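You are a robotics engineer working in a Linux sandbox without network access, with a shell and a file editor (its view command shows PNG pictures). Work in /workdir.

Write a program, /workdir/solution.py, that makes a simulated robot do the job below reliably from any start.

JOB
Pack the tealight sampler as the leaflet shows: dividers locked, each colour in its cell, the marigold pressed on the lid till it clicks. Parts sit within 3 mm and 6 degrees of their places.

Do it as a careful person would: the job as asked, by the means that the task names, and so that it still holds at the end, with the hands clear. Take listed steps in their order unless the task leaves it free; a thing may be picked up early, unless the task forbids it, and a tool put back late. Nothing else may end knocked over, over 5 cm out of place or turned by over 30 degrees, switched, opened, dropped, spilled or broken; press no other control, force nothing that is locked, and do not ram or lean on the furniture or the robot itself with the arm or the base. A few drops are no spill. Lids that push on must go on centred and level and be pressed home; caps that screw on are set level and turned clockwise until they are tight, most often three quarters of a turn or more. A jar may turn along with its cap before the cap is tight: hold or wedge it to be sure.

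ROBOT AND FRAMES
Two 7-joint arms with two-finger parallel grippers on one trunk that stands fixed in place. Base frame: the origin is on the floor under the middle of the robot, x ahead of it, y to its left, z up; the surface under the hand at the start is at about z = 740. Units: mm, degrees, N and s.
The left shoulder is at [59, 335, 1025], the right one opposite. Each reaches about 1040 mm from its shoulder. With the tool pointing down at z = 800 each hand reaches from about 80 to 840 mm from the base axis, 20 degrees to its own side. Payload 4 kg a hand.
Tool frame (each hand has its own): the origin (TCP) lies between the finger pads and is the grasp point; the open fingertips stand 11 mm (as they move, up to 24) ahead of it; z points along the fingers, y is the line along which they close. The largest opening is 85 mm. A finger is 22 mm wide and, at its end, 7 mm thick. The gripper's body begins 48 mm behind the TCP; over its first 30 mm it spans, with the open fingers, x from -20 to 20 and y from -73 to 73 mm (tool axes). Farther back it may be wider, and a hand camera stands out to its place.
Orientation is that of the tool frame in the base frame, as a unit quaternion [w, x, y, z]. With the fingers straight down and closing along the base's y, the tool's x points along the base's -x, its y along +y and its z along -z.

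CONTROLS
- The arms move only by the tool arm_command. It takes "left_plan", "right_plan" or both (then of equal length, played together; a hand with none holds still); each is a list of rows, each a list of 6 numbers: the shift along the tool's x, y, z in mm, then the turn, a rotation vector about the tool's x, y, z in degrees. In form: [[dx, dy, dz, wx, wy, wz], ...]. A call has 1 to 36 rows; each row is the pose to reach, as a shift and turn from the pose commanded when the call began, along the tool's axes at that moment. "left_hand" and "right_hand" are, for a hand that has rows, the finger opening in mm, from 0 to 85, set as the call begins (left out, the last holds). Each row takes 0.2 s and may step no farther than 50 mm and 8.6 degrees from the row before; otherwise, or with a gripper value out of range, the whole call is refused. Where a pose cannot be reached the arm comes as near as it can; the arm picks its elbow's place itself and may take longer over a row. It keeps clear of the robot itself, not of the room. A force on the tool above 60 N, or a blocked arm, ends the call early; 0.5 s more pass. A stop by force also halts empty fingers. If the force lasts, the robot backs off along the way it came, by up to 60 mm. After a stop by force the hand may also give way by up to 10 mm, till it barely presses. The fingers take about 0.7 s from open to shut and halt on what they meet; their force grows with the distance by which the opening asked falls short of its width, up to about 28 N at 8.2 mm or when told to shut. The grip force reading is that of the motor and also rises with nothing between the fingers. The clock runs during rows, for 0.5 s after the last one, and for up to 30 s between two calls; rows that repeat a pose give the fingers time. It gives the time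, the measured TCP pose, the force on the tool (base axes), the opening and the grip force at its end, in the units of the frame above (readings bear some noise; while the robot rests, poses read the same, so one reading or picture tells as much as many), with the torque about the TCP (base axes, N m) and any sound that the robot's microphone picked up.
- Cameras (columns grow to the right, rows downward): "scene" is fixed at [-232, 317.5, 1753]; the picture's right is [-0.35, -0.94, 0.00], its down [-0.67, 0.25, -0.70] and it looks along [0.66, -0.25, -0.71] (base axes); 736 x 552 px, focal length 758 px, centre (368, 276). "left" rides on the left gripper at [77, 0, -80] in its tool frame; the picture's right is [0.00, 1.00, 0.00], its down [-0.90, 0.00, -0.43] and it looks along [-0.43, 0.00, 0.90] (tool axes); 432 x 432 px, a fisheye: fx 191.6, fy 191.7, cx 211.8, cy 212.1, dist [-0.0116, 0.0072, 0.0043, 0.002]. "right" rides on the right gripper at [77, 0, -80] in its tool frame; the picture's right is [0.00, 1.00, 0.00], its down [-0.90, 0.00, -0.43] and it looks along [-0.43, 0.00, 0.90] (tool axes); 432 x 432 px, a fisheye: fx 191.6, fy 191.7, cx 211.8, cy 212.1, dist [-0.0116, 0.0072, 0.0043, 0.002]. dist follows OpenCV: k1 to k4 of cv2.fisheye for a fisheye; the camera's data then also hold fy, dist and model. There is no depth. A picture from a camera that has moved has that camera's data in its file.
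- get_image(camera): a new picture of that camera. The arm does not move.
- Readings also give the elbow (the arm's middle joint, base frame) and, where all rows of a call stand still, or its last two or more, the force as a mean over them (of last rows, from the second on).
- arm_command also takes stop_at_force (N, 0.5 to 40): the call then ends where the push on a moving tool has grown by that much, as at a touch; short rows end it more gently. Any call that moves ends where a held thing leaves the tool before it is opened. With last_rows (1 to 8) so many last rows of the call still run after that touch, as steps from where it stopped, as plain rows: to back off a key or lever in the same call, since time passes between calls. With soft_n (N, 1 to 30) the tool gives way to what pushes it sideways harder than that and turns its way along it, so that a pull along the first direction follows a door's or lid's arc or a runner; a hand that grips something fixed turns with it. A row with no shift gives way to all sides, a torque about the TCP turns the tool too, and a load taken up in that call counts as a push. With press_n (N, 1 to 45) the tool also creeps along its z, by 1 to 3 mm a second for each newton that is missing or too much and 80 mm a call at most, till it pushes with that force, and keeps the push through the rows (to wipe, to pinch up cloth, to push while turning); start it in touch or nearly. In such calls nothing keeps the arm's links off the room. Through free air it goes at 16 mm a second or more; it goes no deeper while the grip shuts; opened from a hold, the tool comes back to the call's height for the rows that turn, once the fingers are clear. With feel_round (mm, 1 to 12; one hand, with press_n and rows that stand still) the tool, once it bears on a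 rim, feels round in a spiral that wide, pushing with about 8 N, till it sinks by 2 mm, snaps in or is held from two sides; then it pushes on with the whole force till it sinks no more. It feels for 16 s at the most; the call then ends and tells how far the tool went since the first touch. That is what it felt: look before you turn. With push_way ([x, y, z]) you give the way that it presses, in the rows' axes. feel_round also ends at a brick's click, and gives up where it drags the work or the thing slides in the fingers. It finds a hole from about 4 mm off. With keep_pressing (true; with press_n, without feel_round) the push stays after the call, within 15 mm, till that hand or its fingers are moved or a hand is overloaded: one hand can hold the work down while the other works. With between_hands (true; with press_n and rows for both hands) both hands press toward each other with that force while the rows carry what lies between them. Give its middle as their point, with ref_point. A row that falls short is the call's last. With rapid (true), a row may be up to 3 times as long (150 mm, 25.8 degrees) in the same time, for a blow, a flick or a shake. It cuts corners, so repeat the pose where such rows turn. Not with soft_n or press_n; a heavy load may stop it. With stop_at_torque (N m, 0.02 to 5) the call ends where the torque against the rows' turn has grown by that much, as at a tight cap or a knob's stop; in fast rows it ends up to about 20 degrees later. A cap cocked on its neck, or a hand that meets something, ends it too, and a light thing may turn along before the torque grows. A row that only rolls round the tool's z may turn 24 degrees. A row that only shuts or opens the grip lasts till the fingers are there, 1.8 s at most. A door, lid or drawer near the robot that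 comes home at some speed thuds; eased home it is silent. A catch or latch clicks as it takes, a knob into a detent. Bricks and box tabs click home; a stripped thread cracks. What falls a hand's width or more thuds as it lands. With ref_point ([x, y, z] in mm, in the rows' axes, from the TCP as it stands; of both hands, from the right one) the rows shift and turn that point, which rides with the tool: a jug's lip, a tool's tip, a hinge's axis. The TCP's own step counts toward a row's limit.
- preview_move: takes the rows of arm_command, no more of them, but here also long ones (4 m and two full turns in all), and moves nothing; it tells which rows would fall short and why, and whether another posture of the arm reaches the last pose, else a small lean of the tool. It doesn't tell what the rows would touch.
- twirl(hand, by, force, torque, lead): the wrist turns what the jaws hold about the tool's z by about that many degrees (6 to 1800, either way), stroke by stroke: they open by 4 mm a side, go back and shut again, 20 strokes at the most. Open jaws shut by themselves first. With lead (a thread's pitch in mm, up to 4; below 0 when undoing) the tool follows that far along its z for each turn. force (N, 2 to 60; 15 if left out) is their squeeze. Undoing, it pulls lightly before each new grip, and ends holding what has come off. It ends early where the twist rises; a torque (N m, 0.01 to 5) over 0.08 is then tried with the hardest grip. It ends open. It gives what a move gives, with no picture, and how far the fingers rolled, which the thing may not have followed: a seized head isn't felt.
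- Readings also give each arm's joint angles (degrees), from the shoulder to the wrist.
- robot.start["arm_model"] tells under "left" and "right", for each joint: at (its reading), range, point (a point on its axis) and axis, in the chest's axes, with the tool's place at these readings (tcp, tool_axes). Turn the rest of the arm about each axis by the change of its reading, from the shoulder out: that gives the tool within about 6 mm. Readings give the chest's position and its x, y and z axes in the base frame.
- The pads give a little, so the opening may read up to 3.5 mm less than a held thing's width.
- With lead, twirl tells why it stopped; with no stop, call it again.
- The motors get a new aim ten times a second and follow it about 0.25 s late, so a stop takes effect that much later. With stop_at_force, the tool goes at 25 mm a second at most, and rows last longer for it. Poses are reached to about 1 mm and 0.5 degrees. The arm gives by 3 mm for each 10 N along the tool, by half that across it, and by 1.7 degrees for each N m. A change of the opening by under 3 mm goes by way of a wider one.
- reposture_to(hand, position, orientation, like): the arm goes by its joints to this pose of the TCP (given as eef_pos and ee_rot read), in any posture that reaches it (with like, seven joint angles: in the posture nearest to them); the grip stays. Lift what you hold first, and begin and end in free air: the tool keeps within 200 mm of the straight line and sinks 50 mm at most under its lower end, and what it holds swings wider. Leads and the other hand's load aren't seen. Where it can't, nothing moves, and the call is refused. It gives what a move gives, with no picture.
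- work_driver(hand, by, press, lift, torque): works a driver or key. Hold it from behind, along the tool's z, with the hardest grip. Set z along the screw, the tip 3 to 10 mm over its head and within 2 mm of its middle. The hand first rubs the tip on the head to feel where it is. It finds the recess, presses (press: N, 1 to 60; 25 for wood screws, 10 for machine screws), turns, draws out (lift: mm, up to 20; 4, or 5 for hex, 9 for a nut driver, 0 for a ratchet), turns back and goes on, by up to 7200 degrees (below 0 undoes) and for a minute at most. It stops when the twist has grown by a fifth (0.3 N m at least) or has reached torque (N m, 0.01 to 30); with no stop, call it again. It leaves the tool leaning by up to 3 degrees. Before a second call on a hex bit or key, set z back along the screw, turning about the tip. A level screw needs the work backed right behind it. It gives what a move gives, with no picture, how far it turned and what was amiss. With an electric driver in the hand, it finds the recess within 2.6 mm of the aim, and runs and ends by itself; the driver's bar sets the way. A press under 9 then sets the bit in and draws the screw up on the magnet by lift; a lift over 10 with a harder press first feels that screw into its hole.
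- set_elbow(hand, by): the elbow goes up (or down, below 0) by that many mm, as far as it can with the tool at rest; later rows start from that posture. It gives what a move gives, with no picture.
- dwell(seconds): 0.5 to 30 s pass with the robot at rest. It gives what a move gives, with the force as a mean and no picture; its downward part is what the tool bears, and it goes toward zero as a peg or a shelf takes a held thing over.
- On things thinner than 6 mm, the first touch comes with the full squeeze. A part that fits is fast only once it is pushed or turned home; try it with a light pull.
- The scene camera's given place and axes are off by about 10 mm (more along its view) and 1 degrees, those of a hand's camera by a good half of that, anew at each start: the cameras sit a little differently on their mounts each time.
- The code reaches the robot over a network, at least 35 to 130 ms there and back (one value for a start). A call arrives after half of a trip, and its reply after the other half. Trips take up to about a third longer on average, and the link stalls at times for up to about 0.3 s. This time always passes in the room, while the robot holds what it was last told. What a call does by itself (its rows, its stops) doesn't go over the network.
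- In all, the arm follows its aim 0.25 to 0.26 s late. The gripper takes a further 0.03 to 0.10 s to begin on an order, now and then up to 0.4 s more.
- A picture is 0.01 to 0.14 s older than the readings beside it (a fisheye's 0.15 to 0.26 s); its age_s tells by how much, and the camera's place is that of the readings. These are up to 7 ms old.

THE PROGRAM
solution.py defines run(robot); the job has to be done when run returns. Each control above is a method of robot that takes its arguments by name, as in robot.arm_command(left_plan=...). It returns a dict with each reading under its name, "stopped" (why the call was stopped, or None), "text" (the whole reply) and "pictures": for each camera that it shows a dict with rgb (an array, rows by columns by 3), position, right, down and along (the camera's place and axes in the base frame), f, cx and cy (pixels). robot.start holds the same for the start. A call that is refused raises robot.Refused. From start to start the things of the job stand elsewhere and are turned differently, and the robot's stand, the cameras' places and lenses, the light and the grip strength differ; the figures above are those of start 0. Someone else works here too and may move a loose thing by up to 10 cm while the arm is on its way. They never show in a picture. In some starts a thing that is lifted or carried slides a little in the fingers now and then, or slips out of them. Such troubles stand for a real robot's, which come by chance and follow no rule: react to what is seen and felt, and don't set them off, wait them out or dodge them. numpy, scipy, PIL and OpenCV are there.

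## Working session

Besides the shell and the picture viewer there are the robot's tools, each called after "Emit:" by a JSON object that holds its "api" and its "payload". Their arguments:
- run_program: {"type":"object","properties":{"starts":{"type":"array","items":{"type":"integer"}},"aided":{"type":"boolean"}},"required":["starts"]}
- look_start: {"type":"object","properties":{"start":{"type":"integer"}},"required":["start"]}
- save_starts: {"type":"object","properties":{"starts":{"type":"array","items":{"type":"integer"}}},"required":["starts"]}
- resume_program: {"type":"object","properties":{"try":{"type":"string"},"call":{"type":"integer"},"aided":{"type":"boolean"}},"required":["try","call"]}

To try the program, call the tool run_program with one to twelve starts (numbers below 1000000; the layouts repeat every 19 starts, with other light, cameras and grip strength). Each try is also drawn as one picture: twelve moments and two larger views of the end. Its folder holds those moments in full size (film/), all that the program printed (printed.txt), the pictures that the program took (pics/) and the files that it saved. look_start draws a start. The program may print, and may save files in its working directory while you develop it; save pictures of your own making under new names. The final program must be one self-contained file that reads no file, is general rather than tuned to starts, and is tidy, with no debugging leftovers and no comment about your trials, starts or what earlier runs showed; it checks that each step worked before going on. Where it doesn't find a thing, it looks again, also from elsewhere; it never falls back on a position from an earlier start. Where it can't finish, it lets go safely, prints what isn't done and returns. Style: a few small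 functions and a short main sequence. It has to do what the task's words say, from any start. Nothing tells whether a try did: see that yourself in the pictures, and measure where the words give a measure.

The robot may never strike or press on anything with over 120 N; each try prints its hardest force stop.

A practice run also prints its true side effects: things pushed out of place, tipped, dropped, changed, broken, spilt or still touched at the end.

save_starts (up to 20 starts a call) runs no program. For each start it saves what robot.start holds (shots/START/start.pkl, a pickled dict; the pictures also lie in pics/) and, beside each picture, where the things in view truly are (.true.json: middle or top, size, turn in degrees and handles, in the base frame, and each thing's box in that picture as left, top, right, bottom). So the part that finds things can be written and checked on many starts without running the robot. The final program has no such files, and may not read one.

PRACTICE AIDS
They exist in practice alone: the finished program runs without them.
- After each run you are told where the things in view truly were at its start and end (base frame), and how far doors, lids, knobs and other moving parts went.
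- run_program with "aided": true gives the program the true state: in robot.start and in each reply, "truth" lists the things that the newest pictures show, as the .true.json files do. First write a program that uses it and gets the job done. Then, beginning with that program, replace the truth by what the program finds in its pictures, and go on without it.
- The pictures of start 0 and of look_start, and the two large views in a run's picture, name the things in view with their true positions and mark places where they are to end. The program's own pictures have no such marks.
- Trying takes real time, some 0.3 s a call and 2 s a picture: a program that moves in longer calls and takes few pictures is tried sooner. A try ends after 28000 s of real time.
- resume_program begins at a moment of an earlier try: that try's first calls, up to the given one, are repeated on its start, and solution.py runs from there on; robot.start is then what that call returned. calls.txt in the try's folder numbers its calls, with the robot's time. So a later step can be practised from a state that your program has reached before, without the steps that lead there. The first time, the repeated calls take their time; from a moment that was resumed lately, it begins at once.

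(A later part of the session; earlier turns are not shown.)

Emit:
{"api": "run_program", "payload": {"starts": [2,3,6,10,13,14], "aided": true}}

```text
start 2: the program ran to its end; ended at 388 s after 191 calls; force stops 0; side effects: sampler short3 is still touched; picture: runs/023_start2/film.png
truly, at the start (base frame, mm): sampler tray middle [454.0, -450.0, 758.0], turned -90.0 degrees; long divider middle [284.0, -450.0, 760.0], turned -90.0 degrees; long divider middle [324.0, -450.0, 760.0], turned -90.0 degrees; short divider middle [319.0, -623.0, 760.0], turned 0.0 degrees; short divider middle [319.0, -665.0, 760.0], turned 0.0 degrees; short divider middle [319.0, -707.0, 760.0], turned 0.0 degrees; rose tealight middle [577.0, -196.0, 756.0], turned 118.0 degrees; lavender tealight middle [488.0, -261.0, 756.0], turned 69.0 degrees; mint tealight middle [441.0, -166.0, 756.0], turned 102.0 degrees; rose tealight middle [217.0, -344.0, 753.0], turned -141.0 degrees; lavender tealight middle [518.0, -87.0, 756.0], turned -70.0 degrees; mint tealight middle [293.0, -94.0, 756.0], turned 86.0 degrees; mint tealight middle [225.0, -142.0, 756.0], turned -23.0 degrees; lavender tealight middle [325.0, -296.0, 756.0], turned 97.0 degrees; rose tealight middle [326.0, -233.0, 756.0], turned 24.0 degrees; mint tealight middle [232.0, -416.0, 756.0], turned 123.0 degrees
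truly, at the end (base frame, mm): sampler tray middle [453.0, -437.0, 758.0], turned -88.0 degrees; long divider middle [476.0, -435.0, 759.0], turned -88.0 degrees; long divider middle [431.0, -437.0, 759.0], turned -88.0 degrees; short divider middle [453.0, -437.0, 759.0], turned 2.0 degrees; short divider middle [455.0, -482.0, 759.0], turned 2.0 degrees; short divider middle [451.0, -392.0, 759.0], turned 2.0 degrees; rose tealight middle [577.0, -196.0, 756.0], turned 118.0 degrees; lavender tealight middle [488.0, -261.0, 756.0], turned 69.0 degrees; mint tealight middle [441.0, -166.0, 756.0], turned 102.0 degrees; rose tealight middle [217.0, -344.0, 753.0], turned -141.0 degrees; lavender tealight middle [518.0, -87.0, 756.0], turned -70.0 degrees; mint tealight middle [293.0, -94.0, 756.0], turned 86.0 degrees; mint tealight middle [224.0, -142.0, 755.0], turned -22.0 degrees; lavender tealight middle [325.0, -296.0, 756.0], turned 97.0 degrees; rose tealight middle [326.0, -233.0, 756.0], turned 24.0 degrees; mint tealight middle [232.0, -416.0, 756.0], turned 123.0 degrees

start 3: the program ran to its end; ended at 298 s after 117 calls; force stops 0; side effects: sampler short2 is still touched; picture: runs/023_start3/film.png
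truly, at the start (base frame, mm): sampler tray middle [493.0, -414.0, 758.0], turned 6.0 degrees; long divider middle [334.0, -450.0, 760.0], turned -90.0 degrees; long divider middle [374.0, -450.0, 760.0], turned -90.0 degrees; short divider middle [369.0, -623.0, 760.0], turned 0.0 degrees; short divider middle [369.0, -665.0, 760.0], turned 0.0 degrees; short divider middle [369.0, -707.0, 760.0], turned 0.0 degrees; rose tealight middle [274.0, -370.0, 755.0], turned 12.0 degrees; lavender tealight middle [528.0, -160.0, 756.0], turned -173.0 degrees; mint tealight middle [527.0, -76.0, 756.0], turned 44.0 degrees; rose tealight middle [365.0, -287.0, 756.0], turned 120.0 degrees; lavender tealight middle [646.0, -168.0, 753.0], turned -163.0 degrees; mint tealight middle [485.0, -286.0, 756.0], turned 100.0 degrees; mint tealight middle [586.0, -181.0, 756.0], turned -9.0 degrees; lavender tealight middle [274.0, -210.0, 755.0], turned -101.0 degrees; rose tealight middle [606.0, -281.0, 756.0], turned -164.0 degrees; mint tealight middle [285.0, -146.0, 756.0], turned 156.0 degrees
truly, at the end (base frame, mm): sampler tray middle [492.0, -409.0, 758.0], turned 6.0 degrees; long divider middle [494.0, -432.0, 759.0], turned 6.0 degrees; long divider middle [489.0, -387.0, 759.0], turned -174.0 degrees; short divider middle [492.0, -410.0, 759.0], turned -84.0 degrees; short divider middle [446.0, -403.0, 775.0], turned -84.0 degrees; short divider middle [369.0, -707.0, 760.0], turned 0.0 degrees; rose tealight middle [274.0, -370.0, 755.0], turned 12.0 degrees; lavender tealight middle [528.0, -160.0, 756.0], turned -173.0 degrees; mint tealight middle [527.0, -76.0, 756.0], turned 44.0 degrees; rose tealight middle [365.0, -287.0, 756.0], turned 120.0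 degrees; lavender tealight middle [646.0, -168.0, 753.0], turned -163.0 degrees; mint tealight middle [485.0, -286.0, 756.0], turned 100.0 degrees; mint tealight middle [586.0, -181.0, 756.0], turned -9.0 degrees; lavender tealight middle [274.0, -210.0, 755.0], turned -101.0 degrees; rose tealight middle [606.0, -281.0, 756.0], turned -164.0 degrees; mint tealight middle [285.0, -146.0, 756.0], turned 157.0 degrees

start 6: the program ran to its end; ended at 296 s after 121 calls; force stops 0; side effects: sampler short2 is still touched; picture: runs/023_start6/film.png
truly, at the start (base frame, mm): sampler tray middle [454.0, -400.0, 758.0], turned -90.0 degrees; long divider middle [284.0, -400.0, 760.0], turned -90.0 degrees; long divider middle [324.0, -400.0, 760.0], turned -90.0 degrees; short divider middle [319.0, -573.0, 760.0], turned 0.0 degrees; short divider middle [319.0, -615.0, 760.0], turned 0.0 degrees; short divider middle [319.0, -657.0, 760.0], turned 0.0 degrees; rose tealight middle [569.0, -36.0, 756.0], turned -18.0 degrees; lavender tealight middle [375.0, -192.0, 756.0], turned -164.0 degrees; mint tealight middle [565.0, -147.0, 756.0], turned -180.0 degrees; rose tealight middle [506.0, -237.0, 756.0], turned -86.0 degrees; lavender tealight middle [263.0, -263.0, 756.0], turned -164.0 degrees; mint tealight middle [393.0, -250.0, 756.0], turned -177.0 degrees; mint tealight middle [232.0, -41.0, 756.0], turned 62.0 degrees; lavender tealight middle [557.0, -350.0, 756.0], turned -84.0 degrees; rose tealight middle [455.0, -16.0, 756.0], turned -19.0 degrees; mint tealight middle [318.0, -36.0, 756.0], turned -3.0 degrees
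truly, at the end (base frame, mm): sampler tray middle [452.0, -400.0, 758.0], turned -91.0 degrees; long divider middle [474.0, -401.0, 759.0], turned -91.0 degrees; long divider middle [429.0, -400.0, 759.0], turned -91.0 degrees; short divider middle [452.0, -401.0, 759.0], turned 179.0 degrees; short divider middle [434.0, -446.0, 776.0], turned 179.0 degrees; short divider middle [319.0, -657.0, 760.0], turned 0.0 degrees; rose tealight middle [569.0, -36.0, 756.0], turned -18.0 degrees; lavender tealight middle [375.0, -192.0, 756.0], turned -164.0 degrees; mint tealight middle [565.0, -147.0, 756.0], turned -180.0 degrees; rose tealight middle [506.0, -237.0, 756.0], turned -86.0 degrees; lavender tealight middle [263.0, -263.0, 756.0], turned -164.0 degrees; mint tealight middle [393.0, -250.0, 756.0], turned -177.0 degrees; mint tealight middle [232.0, -41.0, 756.0], turned 62.0 degrees; lavender tealight middle [557.0, -350.0, 756.0], turned -84.0 degrees; rose tealight middle [455.0, -16.0, 756.0], turned -19.0 degrees; mint tealight middle [318.0, -36.0, 756.0], turned -3.0 degrees

start 10: the program ran to its end; ended at 296 s after 132 calls; force stops 0; side effects: none; picture: runs/023_start10/film.png
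truly, at the start (base frame, mm): sampler tray middle [504.0, 0.0, 758.0], turned -90.0 degrees; long divider middle [334.0, 0.0, 760.0], turned -90.0 degrees; long divider middle [374.0, 0.0, 760.0], turned -90.0 degrees; short divider middle [369.0, -173.0, 760.0], turned 0.0 degrees; short divider middle [369.0, -215.0, 760.0], turned 0.0 degrees; short divider middle [369.0, -257.0, 760.0], turned 0.0 degrees; rose tealight middle [644.0, 275.0, 753.0], turned 119.0 degrees; lavender tealight middle [466.0, 156.0, 756.0], turned 46.0 degrees; mint tealight middle [400.0, 208.0, 756.0], turned 91.0 degrees; rose tealight middle [363.0, 370.0, 756.0], turned 74.0 degrees; lavender tealight middle [479.0, 288.0, 756.0], turned -23.0 degrees; mint tealight middle [283.0, -9.0, 756.0], turned -100.0 degrees; mint tealight middle [547.0, 150.0, 756.0], turned -107.0 degrees; lavender tealight middle [427.0, 394.0, 756.0], turned 133.0 degrees; rose tealight middle [537.0, 375.0, 756.0], turned -16.0 degrees; mint tealight middle [274.0, -85.0, 755.0], turned -3.0 degrees
truly, at the end (base frame, mm): sampler tray middle [557.0, -52.0, 758.0], turned -89.0 degrees; long divider middle [334.0, 0.0, 760.0], turned -90.0 degrees; long divider middle [374.0, 0.0, 760.0], turned -90.0 degrees; short divider middle [369.0, -173.0, 760.0], turned 0.0 degrees; short divider middle [369.0, -215.0, 760.0], turned 0.0 degrees; short divider middle [369.0, -257.0, 760.0], turned 0.0 degrees; rose tealight middle [644.0, 275.0, 753.0], turned 119.0 degrees; lavender tealight middle [466.0, 156.0, 756.0], turned 46.0 degrees; mint tealight middle [400.0, 208.0, 756.0], turned 91.0 degrees; rose tealight middle [363.0, 370.0, 756.0], turned 74.0 degrees; lavender tealight middle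 [479.0, 288.0, 756.0], turned -23.0 degrees; mint tealight middle [283.0, -9.0, 756.0], turned -100.0 degrees; mint tealight middle [547.0, 150.0, 756.0], turned -107.0 degrees; lavender tealight middle [427.0, 394.0, 756.0], turned 133.0 degrees; rose tealight middle [537.0, 375.0, 756.0], turned -16.0 degrees; mint tealight middle [274.0, -85.0, 755.0], turned -3.0 degrees

start 13: the program ran to its end; ended at 285 s after 132 calls; force stops 0; side effects: none; picture: runs/023_start13/film.png
truly, at the start (base frame, mm): sampler tray middle [479.0, -499.0, 758.0], turned 4.0 degrees; long divider middle [280.0, -450.0, 760.0], turned -90.0 degrees; long divider middle [320.0, -450.0, 760.0], turned -90.0 degrees; short divider middle [314.0, -623.0, 760.0], turned 0.0 degrees; short divider middle [314.0, -665.0, 760.0], turned 0.0 degrees; short divider middle [313.0, -707.0, 760.0], turned 0.0 degrees; rose tealight middle [379.0, -100.0, 756.0], turned -169.0 degrees; lavender tealight middle [513.0, -379.0, 756.0], turned 168.0 degrees; mint tealight middle [446.0, -63.0, 756.0], turned 90.0 degrees; rose tealight middle [428.0, -168.0, 756.0], turned 171.0 degrees; lavender tealight middle [506.0, -219.0, 756.0], turned -147.0 degrees; mint tealight middle [223.0, -148.0, 755.0], turned -148.0 degrees; mint tealight middle [529.0, -71.0, 756.0], turned -17.0 degrees; lavender tealight middle [380.0, -339.0, 756.0], turned 68.0 degrees; rose tealight middle [271.0, -84.0, 756.0], turned 27.0 degrees; mint tealight middle [304.0, -578.0, 756.0], turned 163.0 degrees
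truly, at the end (base frame, mm): sampler tray middle [479.0, -499.0, 758.0], turned 4.0 degrees; long divider middle [280.0, -450.0, 760.0], turned -90.0 degrees; long divider middle [320.0, -450.0, 760.0], turned -90.0 degrees; short divider middle [314.0, -623.0, 760.0], turned 0.0 degrees; short divider middle [314.0, -665.0, 760.0], turned 0.0 degrees; short divider middle [313.0, -707.0, 760.0], turned 0.0 degrees; rose tealight middle [379.0, -100.0, 756.0], turned -169.0 degrees; lavender tealight middle [513.0, -379.0, 756.0], turned 168.0 degrees; mint tealight middle [446.0, -63.0, 756.0], turned 90.0 degrees; rose tealight middle [428.0, -168.0, 756.0], turned 171.0 degrees; lavender tealight middle [506.0, -219.0, 756.0], turned -147.0 degrees; mint tealight middle [223.0, -148.0, 755.0], turned -148.0 degrees; mint tealight middle [529.0, -71.0, 756.0], turned -17.0 degrees; lavender tealight middle [380.0, -339.0, 756.0], turned 68.0 degrees; rose tealight middle [271.0, -84.0, 756.0], turned 27.0 degrees; mint tealight middle [304.0, -578.0, 756.0], turned 163.0 degrees

start 14: the program ran to its end; ended at 250 s after 99 calls; force stops 0; side effects: sampler short1 is still touched; picture: runs/023_start14/film.png
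truly, at the start (base frame, mm): sampler tray middle [466.0, -478.0, 758.0], turned 66.0 degrees; long divider middle [284.0, -450.0, 760.0], turned -90.0 degrees; long divider middle [324.0, -450.0, 760.0], turned -90.0 degrees; short divider middle [319.0, -623.0, 760.0], turned 0.0 degrees; short divider middle [319.0, -665.0, 760.0], turned 0.0 degrees; short divider middle [319.0, -707.0, 760.0], turned 0.0 degrees; rose tealight middle [530.0, -220.0, 756.0], turned -79.0 degrees; lavender tealight middle [591.0, -120.0, 753.0], turned 11.0 degrees; mint tealight middle [590.0, -192.0, 753.0], turned -81.0 degrees; rose tealight middle [529.0, -165.0, 756.0], turned 178.0 degrees; lavender tealight middle [354.0, -191.0, 756.0], turned 142.0 degrees; mint tealight middle [430.0, -238.0, 756.0], turned -75.0 degrees; mint tealight middle [287.0, -83.0, 756.0], turned -177.0 degrees; lavender tealight middle [224.0, -533.0, 755.0], turned -18.0 degrees; rose tealight middle [230.0, -294.0, 756.0], turned -128.0 degrees; mint tealight middle [462.0, -94.0, 756.0], turned -43.0 degrees
truly, at the end (base frame, mm): sampler tray middle [465.0, -478.0, 758.0], turned 66.0 degrees; long divider middle [486.0, -487.0, 759.0], turned -114.0 degrees; long divider middle [445.0, -469.0, 759.0], turned -114.0 degrees; short divider middle [443.0, -468.0, 777.0], turned -24.0 degrees; short divider middle [319.0, -665.0, 760.0], turned 0.0 degrees; short divider middle [319.0, -707.0, 760.0], turned 0.0 degrees; rose tealight middle [530.0, -220.0, 756.0], turned -79.0 degrees; lavender tealight middle [591.0, -120.0, 753.0], turned 11.0 degrees; mint tealight middle [590.0, -192.0, 753.0], turned -81.0 degrees; rose tealight middle [529.0, -165.0, 756.0], turned 178.0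 degrees; lavender tealight middle [354.0, -191.0, 756.0], turned 142.0 degrees; mint tealight middle [430.0, -238.0, 756.0], turned -75.0 degrees; mint tealight middle [287.0, -83.0, 756.0], turned -177.0 degrees; lavender tealight middle [223.0, -533.0, 755.0], turned -17.0 degrees; rose tealight middle [230.0, -294.0, 756.0], turned -128.0 degrees; mint tealight middle [462.0, -94.0, 756.0], turned -43.0 degrees
```

```bash
cd /workdir; for d in runs/023*; do echo $d; grep -aE "NOTE|TROUBLE|CRASH|seat" $d/log.txt | cut -c1-100; done
```

```text
runs/023_start10
  22   57 TROUBLE the views of the tray do not agree [ 29  46 -31  74  45  81  50]
  44  106 TROUBLE the views of the tray do not agree [ 15  52 -48  72  56  89  44]
  66  153 TROUBLE the views of the tray do not agree [ 12  56 -59  72  64  95  40]
  88  200 TROUBLE the views of the tray do not agree [ 11  58 -64  72  67  98  39]
 110  248 TROUBLE the views of the tray do not agree [ 10  60 -66  72  69 100  39]
 132  296 TROUBLE the views of the tray do not agree [ 10  60 -66  72  69 100  38]
 132  296 TROUBLE survey [ 10  60 -66  72  69 100  38]
 132  296 CRASH Traceback (most recent call last):
 132  296 NOTE cpu 29 {'t_arm': 248, 't_rep': 7, 't_get': 95}
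runs/023_start13
  22   58 TROUBLE the views of the tray do not agree [-41  37 -42  98  46  75  38]
  44  105 TROUBLE the views of the tray do not agree [-50  45 -61  97  57  86  29]
  66  150 TROUBLE the views of the tray do not agree [-51  47 -65  97  59  88  27]
  88  194 TROUBLE the views of the tray do not agree [-51  48 -65  97  59  89  27]
 110  239 TROUBLE the views of the tray do not agree [-52  48 -65  97  59  89  27]
 132  285 TROUBLE the views of the tray do not agree [-52  48 -65  97  59  89  27]
 132  285 TROUBLE survey [-52  48 -65  97  59  89  27]
 132  285 CRASH Traceback (most recent call last):
 132  285 NOTE cpu 28 {'t_arm': 243, 't_rep': 8, 't_get': 95}
runs/023_start14
  34   99   seat left -0.5 err [-0.1 -0.7  0.5  0.1 -0.1  0.1] gap 2.1
  52  146   seat left -0.5 err [ 0.3 -1.   0.4  0.1 -0.1 -0.1] gap 2.1
  69  186   seat left 17.3 err [ -2.3  -0.1 -17.2  -0.3  -0.4   0. ] gap 1.9
  69  186 TROUBLE the short divider does not go into its slot [-34  41 -21 103  18  46 -20]
  75  199   seat left 17.7 err [ -2.1   0.4 -17.6   0.1  -0.1   0.1] gap 1.9
  75  199 TROUBLE the short divider does not go into its slot [-34  40 -21 104  18  45 -20]
  81  212   seat left 17.4 err [ -2.   -0.3 -17.3   0.2  -0.6  -0.1] gap 1.9
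  81  212 TROUBLE the short divider does not go into its slot [-34  40 -21 104  18  45 -20]
  87  225   seat left 17.7 err [ -2.3  -0.1 -17.6  -0.2  -0.1  -0.1] gap 1.9
  87  225 TROUBLE the short divider does not go into its slot [-34  39 -20 106  18  43 -20]
  93  237   seat left 17.8 err [ -1.9   0.2 -17.7   0.1   0.1  -0. ] gap 1.9
  93  237 TROUBLE the short divider does not go into its slot [-33  39 -19 107  17  43 -19]
  99  250   seat left 17.5 err [ -2.1   0.  -17.4  -0.1  -0.1   0.1] gap 1.9
  99  250 TROUBLE the short divider does not go into its slot [-32  38 -18 107  16  42 -18]
  99  250 TROUBLE lock_divider [-32  38 -18 107  16  42 -18]
  99  250 CRASH Traceback (most recent call last):
  99  250 NOTE cpu 17 {'t_arm': 340, 't_rep': 6, 't_get': 50}
runs/023_start2
  34   95   seat left -0.2 err [-0.1 -0.3  0.2  0.4  0.  -0.1] gap 2.0
  52  134   seat left 1.2 err [-0.2 -0.1 -1.2  0.4  0.   0. ] gap 1.9
  70  176   seat left 0.7 err [ 0.4  0.4 -0.7 -0.1 -0.2  0.2] gap 2.3
  88  212   seat left -0.3 err [ 0.6  0.4  0.3  0.1 -0.2  0.1] gap 2.1
 117  264 NOTE 0 0 [-1.2 -0.  -0.4] [np.float64(7.5), np.float64(-0.2)]
 136  294 NOTE 1 1 [-1.2 -0.  -0.4] [np.float64(3.3), np.float64(-0.3)]
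 155  325 NOTE 2 2 [-1.2 -0.  -0.4] [np.float64(8.1), np.float64(-0.4)]
 163  340 NOTE 3 0 [-1.1 -0.8 -0.6] [np.float64(0.1)]
 171  354 NOTE 4 1 [-1.1 -0.8 -0.6] [np.float64(0.9)]
 191  388 TROUBLE the short divider was not gripped well [-25  39 -24 110  25  41 -12]
 191  388 CRASH Traceback (most recent call last):
 191  388 NOTE cpu 19 {'t_arm': 670, 't_rep': 7, 't_get': 57}
runs/023_start3
  34   93   seat left -0.4 err [ 0.1 -1.5  0.4 -0.3 -0.1  0. ] gap 2.0
  52  134   seat left -0.3 err [-0.2 -0.2  0.4 -0.3 -0.1 -0.2] gap 1.9
  70  172   seat left 0.2 err [ 2.  -0.5 -0.2  0.2 -0.1  0.1] gap 2.1
  87  213   seat left 17.0 err [ -1.   -0.1 -17.   -0.1  -0.5  -0.1] gap 2.3
  87  213 TROUBLE the short divider does not go into its slot [-16  34  -6 115   5  32 -76]
  93  230   seat left 17.1 err [ -0.6  -0.5 -17.1  -0.1  -0.1   0. ] gap 2.3
  93  230 TROUBLE the short divider does not go into its slot [-15  34  -5 115   5  32 -77]
  99  247   seat left 17.2 err [  1.    0.7 -17.2   0.   -0.    0.1] gap 2.3
  99  247 TROUBLE the short divider does not go into its slot [-14  33  -4 116   5  31 -77]
 105  264   seat left 16.6 err [ -0.1  -0.6 -16.6  -0.1  -0.3   0.1] gap 2.3
 105  264 TROUBLE the short divider does not go into its slot [-14  33  -4 115   4  32 -76]
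 111  281   seat left 16.4 err [ -0.4   0.2 -16.4   0.1  -0.2  -0.2] gap 2.3
 111  281 TROUBLE the short divider does not go into its slot [-14  33  -4 116   4  31 -76]
 117  298   seat left 16.4 err [ -0.2  -0.5 -16.4  -0.1  -0.1  -0. ] gap 2.3
 117  298 TROUBLE the short divider does not go into its slot [-14  33  -4 115   4  31 -76]
 117  298 TROUBLE lock_divider [-14  33  -4 115   4  31 -76]
 117  298 CRASH Traceback (most recent call last):
 117  298 NOTE cpu 18 {'t_arm': 489, 't_rep': 7, 't_get': 51}
runs/023_start6
  35   96   seat left -0.1 err [ 0.1 -0.7  0.1 -0.  -0.1  0. ] gap 2.3
  53  135   seat left -0.4 err [ 0.4 -0.4  0.3  0.2 -0.2 -0.1] gap 2.0
  72  186   seat left -0.1 err [-0.4  0.1  0.1 -0.1  0.2  0. ] gap 2.1
  91  234   seat left 17.5 err [ -2.4   0.5 -17.3  -0.1  -0.3  -0.2] gap 2.2
  91  234 TROUBLE the short divider does not go into its slot [-26  38 -15 108  16  42   1]
  97  246   seat left 17.4 err [ -1.7   0.3 -17.3   0.1  -0.2   0. ] gap 2.2
  97  246 TROUBLE the short divider does not go into its slot [-26  37 -14 109  15  41   2]
 103  258   seat left 16.9 err [ -2.1   0.1 -16.8  -0.3  -0.2   0.1] gap 2.2
 103  258 TROUBLE the short divider does not go into its slot [-25  37 -13 110  14  40   2]
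 109  271   seat left 16.8 err [ -2.   -0.3 -16.7  -0.4  -0.4   0.2] gap 2.2
 109  271 TROUBLE the short divider does not go into its slot [-24  36 -12 110  14  40   2]
 115  283   seat left 16.9 err [ -1.3  -0.3 -16.8   0.2  -0.2  -0.1] gap 2.2
 115  283 TROUBLE the short divider does not go into its slot [-25  36 -12 110  13  40   4]
 121  296   seat left 18.0 err [ -2.2  -0.2 -17.8  -0.1  -0.2  -0. ] gap 2.2
 121  296 TROUBLE the short divider does not go into its slot [-24  36 -11 110  12  40   4]
 121  296 TROUBLE lock_divider [-24  36 -11 110  12  40   4]
 121  296 CRASH Traceback (most recent call last):
 121  296 NOTE cpu 17 {'t_arm': 449, 't_rep': 5, 't_get': 47}
```

```bash
cd /workdir && for s in 10 13; do grep -aE "calibrate|search tray" runs/023_start$s/log.txt | head -6 | cut -c1-200; done; for s in 14 6 3; do grep -a -B12 -m1 "does not go" runs/023_start$s/log.txt | cut -c1-170 | grep -v plan; done; tail -22 runs/023_start2/log.txt | head -12| cut -c1-170
```

```text
  10   26   search tray 0.45(500,5)
  12   35   search tray 0.39(495,-0)
  22   57   fit calibrate tray q0.05 [504   1 768  90   0] d [ 0.7 -9.7 -0.3  0.3] vs true [-52.7  52.7   0. ] yaw -0.7 tilt 0 [6.04, -7.84, -5.44, -0.39, -0.29, -0.47, 1.43]
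  32   75   search tray 0.30(534,-46)
  34   84   search tray 0.28(536,-51)
  44  106   fit calibrate tray q0.56 [544 -52 770  92   0] d [-1.6 -8.4  0.9 -0.8] vs true [-13.   -0.4   1.3] yaw 1.2 tilt 0 [6.46, -7.16, -7.41, -0.29, -0.03, -1.13, 1.78]
  10   28   search tray 0.32(462,-503)
  12   37   search tray 0.28(460,-504)
  22   58   fit calibrate tray q0.49 [ 470 -498  761    9    0] d [10.1  6.2 -7.7  5.6] vs true [-9.3  1.4 -7.4] yaw 4.6 tilt 0 [-6.17, -3.12, 6.64, -0.49, 2.78, -4.57, -0.75]
  32   75   search tray 0.32(462,-503)
  34   84   search tray 0.27(460,-504)
  44  105   fit calibrate tray q0.44 [ 466 -499  765    6    0] d [ 5.9  5.3 -3.6  3.3] vs true [-13.5   0.3  -3.2] yaw 2.3 tilt 0 [-1.72, -3.28, -1.28, -0.9, 0.54, -3.05, 1.59]
  56  154   fit measure_tray tray q1.00 [ 466 -478  769   66    0] d [-0.  -0.  -0.1] vs true [-0.3  0.2  0.9] yaw 0.3 tilt 0 
  56  154   fit lock_divider long  q0.96 [ 486 -489  767   66    0] d [-2.3 -0.7  0.1] vs true [-1.3 -2.2  0.2] yaw 0.3 tilt 0 
  58  162   touch 6 left -0.7 stopped err [ 0.1  0.2  0.7  0.  -0.1 -0.1] gap 0.1 q [-39 103  45  49  45]
  58  162 STEP lock_divider short divider
  58  162 PICK short divider
  60  166   fit measure short q1.00 [ 319 -623  768    0    0] d [-0.8  0.7 -0. ] vs true [-0.4  0.2  0. ] yaw -0.0 tilt 0 
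  63  172   touch 3 left -1.0  err [-0.3 -0.2  1.  -0.1 -0.   0. ] gap 18.0 q [-24 113  31  38  18]
  67  178   fit measure_load short q0.89 [ 470 -480  795  -24    0] d [4.6 0.2 0. ] vs true [ 4.2 -1.1  0.7] yaw 0.3 tilt 0 
  67  178   fit still_there tray q1.00 [ 466 -478  769   66    0] d [ 0.2 -0.5  0. ] vs true [0.2 0.1 0.9] yaw 0.3 tilt 0 
  69  186   seat left 17.3 err [ -2.3  -0.1 -17.2  -0.3  -0.4   0. ] gap 1.9
  69  186 TROUBLE the short divider does not go into its slot [-34  41 -21 103  18  46 -20]
  76  191   fit measure_tray tray q1.00 [ 453 -400  769   89    0] d [-0.1  1.6 -0.1] vs true [-0.3 -0.2  0.8] yaw -0.5 tilt 0 
  76  191   fit lock_divider short q0.83 [ 451 -400  767  180    0] d [1.7 0.1 0.1] vs true [-1.9 -0.3  0.1] yaw -0.5 tilt 0 
  78  196   touch 6 left -0.5 stopped err [ 0.3 -0.4  0.5 -0.  -0.2 -0.2] gap 0.0 q [-21 114  23  33 -13]
  78  196 STEP lock_divider short divider
  78  196 PICK short divider
  81  206   fit measure short q1.00 [ 319 -615  768    0    0] d [ 1.3 -0.8 -0. ] vs true [ 0.5 -0.1  0. ] yaw -0.0 tilt 0 
  84  213   touch 3 left -0.5  err [ 0.1 -0.1  0.5  0.2 -0.2 -0. ] gap 17.9 q [  10  122  -24   24 -107]
  89  225   fit measure_load short q0.95 [ 458 -445  795  179    0] d [-5.5 -0.1 -0.1] vs true [ 5.1 -0.2 -0.4] yaw 0.3 tilt 0 
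  89  225   fit still_there tray q1.00 [ 453 -400  769   90    0] d [-0.1 -0.5  0.1] vs true [ 0.3 -0.3  0.8] yaw -0.4 tilt 0 
  91  234   seat left 17.5 err [ -2.4   0.5 -17.3  -0.1  -0.3  -0.2] gap 2.2
  91  234 TROUBLE the short divider does not go into its slot [-26  38 -15 108  16  42   1]
  74  180   fit measure_tray tray q1.00 [ 492 -410  769    6    0] d [ 0.1  3.  -0.1] vs true [-0.3  0.1  0.8] yaw 0.4 tilt 0 
  74  180   fit lock_divider short q0.86 [ 492 -412  767   96    0] d [-2.1 -0.5  0.1] vs true [ 0.4 -0.9  0.1] yaw 0.5 tilt 0 
  76  187   touch 6 left -0.2 stopped err [ 0.4 -0.9  0.2 -0.1 -0.1  0.2] gap 0.3 q [ -6 106   6  36 -79]
  76  187 STEP lock_divider short divider
  76  187 PICK short divider
  78  192   fit measure short q1.00 [ 369 -665  768    0    0] d [-1.1 -0.9 -0. ] vs true [0.2 0.  0. ] yaw -0.0 tilt 0 
  81  197   touch 3 left -0.1  err [-0.3  0.2  0.1  0.1  0.2 -0.1] gap 18.0 q [-27 103  29  40  22]
  85  205   fit measure_load short q0.90 [ 448 -419  793  -84    0] d [ 4.8 -0.1 -0. ] vs true [ 0.9 -5.  -0. ] yaw 0.5 tilt 0 
  85  205   fit still_there tray q1.00 [ 491 -410  769    6    0] d [-0.3 -0.4  0.1] vs true [-0.6 -0.3  0.8] yaw 0.5 tilt 0 
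  87  213   seat left 17.0 err [ -1.   -0.1 -17.   -0.1  -0.5  -0.1] gap 2.3
  87  213 TROUBLE the short divider does not go into its slot [-16  34  -6 115   5  32 -76]
 168  346   fit still_there tray q1.00 [ 452 -443  769   92    0] d [-0.5 -0.9 -0. ] vs true [ 1.3 -0.9  0.8] yaw 0.4 tilt 0 
 171  354 NOTE 4 1 [-1.1 -0.8 -0.6] [np.float64(0.9)]
 174  358   fit measure_tray tray q1.00 [ 452 -440  769   92    0] d [ 2.1 -0.7  0. ] vs true [ 0.  -0.3  0.8] yaw 0.5 tilt 0 
 176  360   fit measure_load short q1.00 [ 451 -394  794 -178    0] d [-0.6  0.3 -0. ] vs true [ 1.2 -0.1  0. ] yaw 0.3 tilt 0 
 176  360   fit still_there tray q1.00 [ 453 -441  769   92    0] d [-0.3 -0.8 -0. ] vs true [ 0.8 -0.6  0.8] yaw 0.4 tilt 0 
 183  374   touch 6 left 7.1 stopped err [ 0.3 -0.9 -7.1  0.1  0.2 -0.1] gap 0.0 q [-24 115  25  34 -12]
 187  381   fit measure_tray tray q1.00 [ 453 -437  769   93    0] d [ 3.6 -1.4  0.2] vs true [0.2 0.4 0.8] yaw 0.6 tilt 0 
 187  381   plan lean -5 skew 0 span 429 effort 10.1
 190  387   touch 3 left 0.1  err [ 0.2 -0.6 -0.1 -0.1  0.1 -0.2] gap 17.5 q [-24 110  25  41 -12]
 191  388 TROUBLE the short divider was not gripped well [-25  39 -24 110  25  41 -12]
 191  388 CRASH Traceback (most recent call last):
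  File "solution.py", line 1309, in run
```

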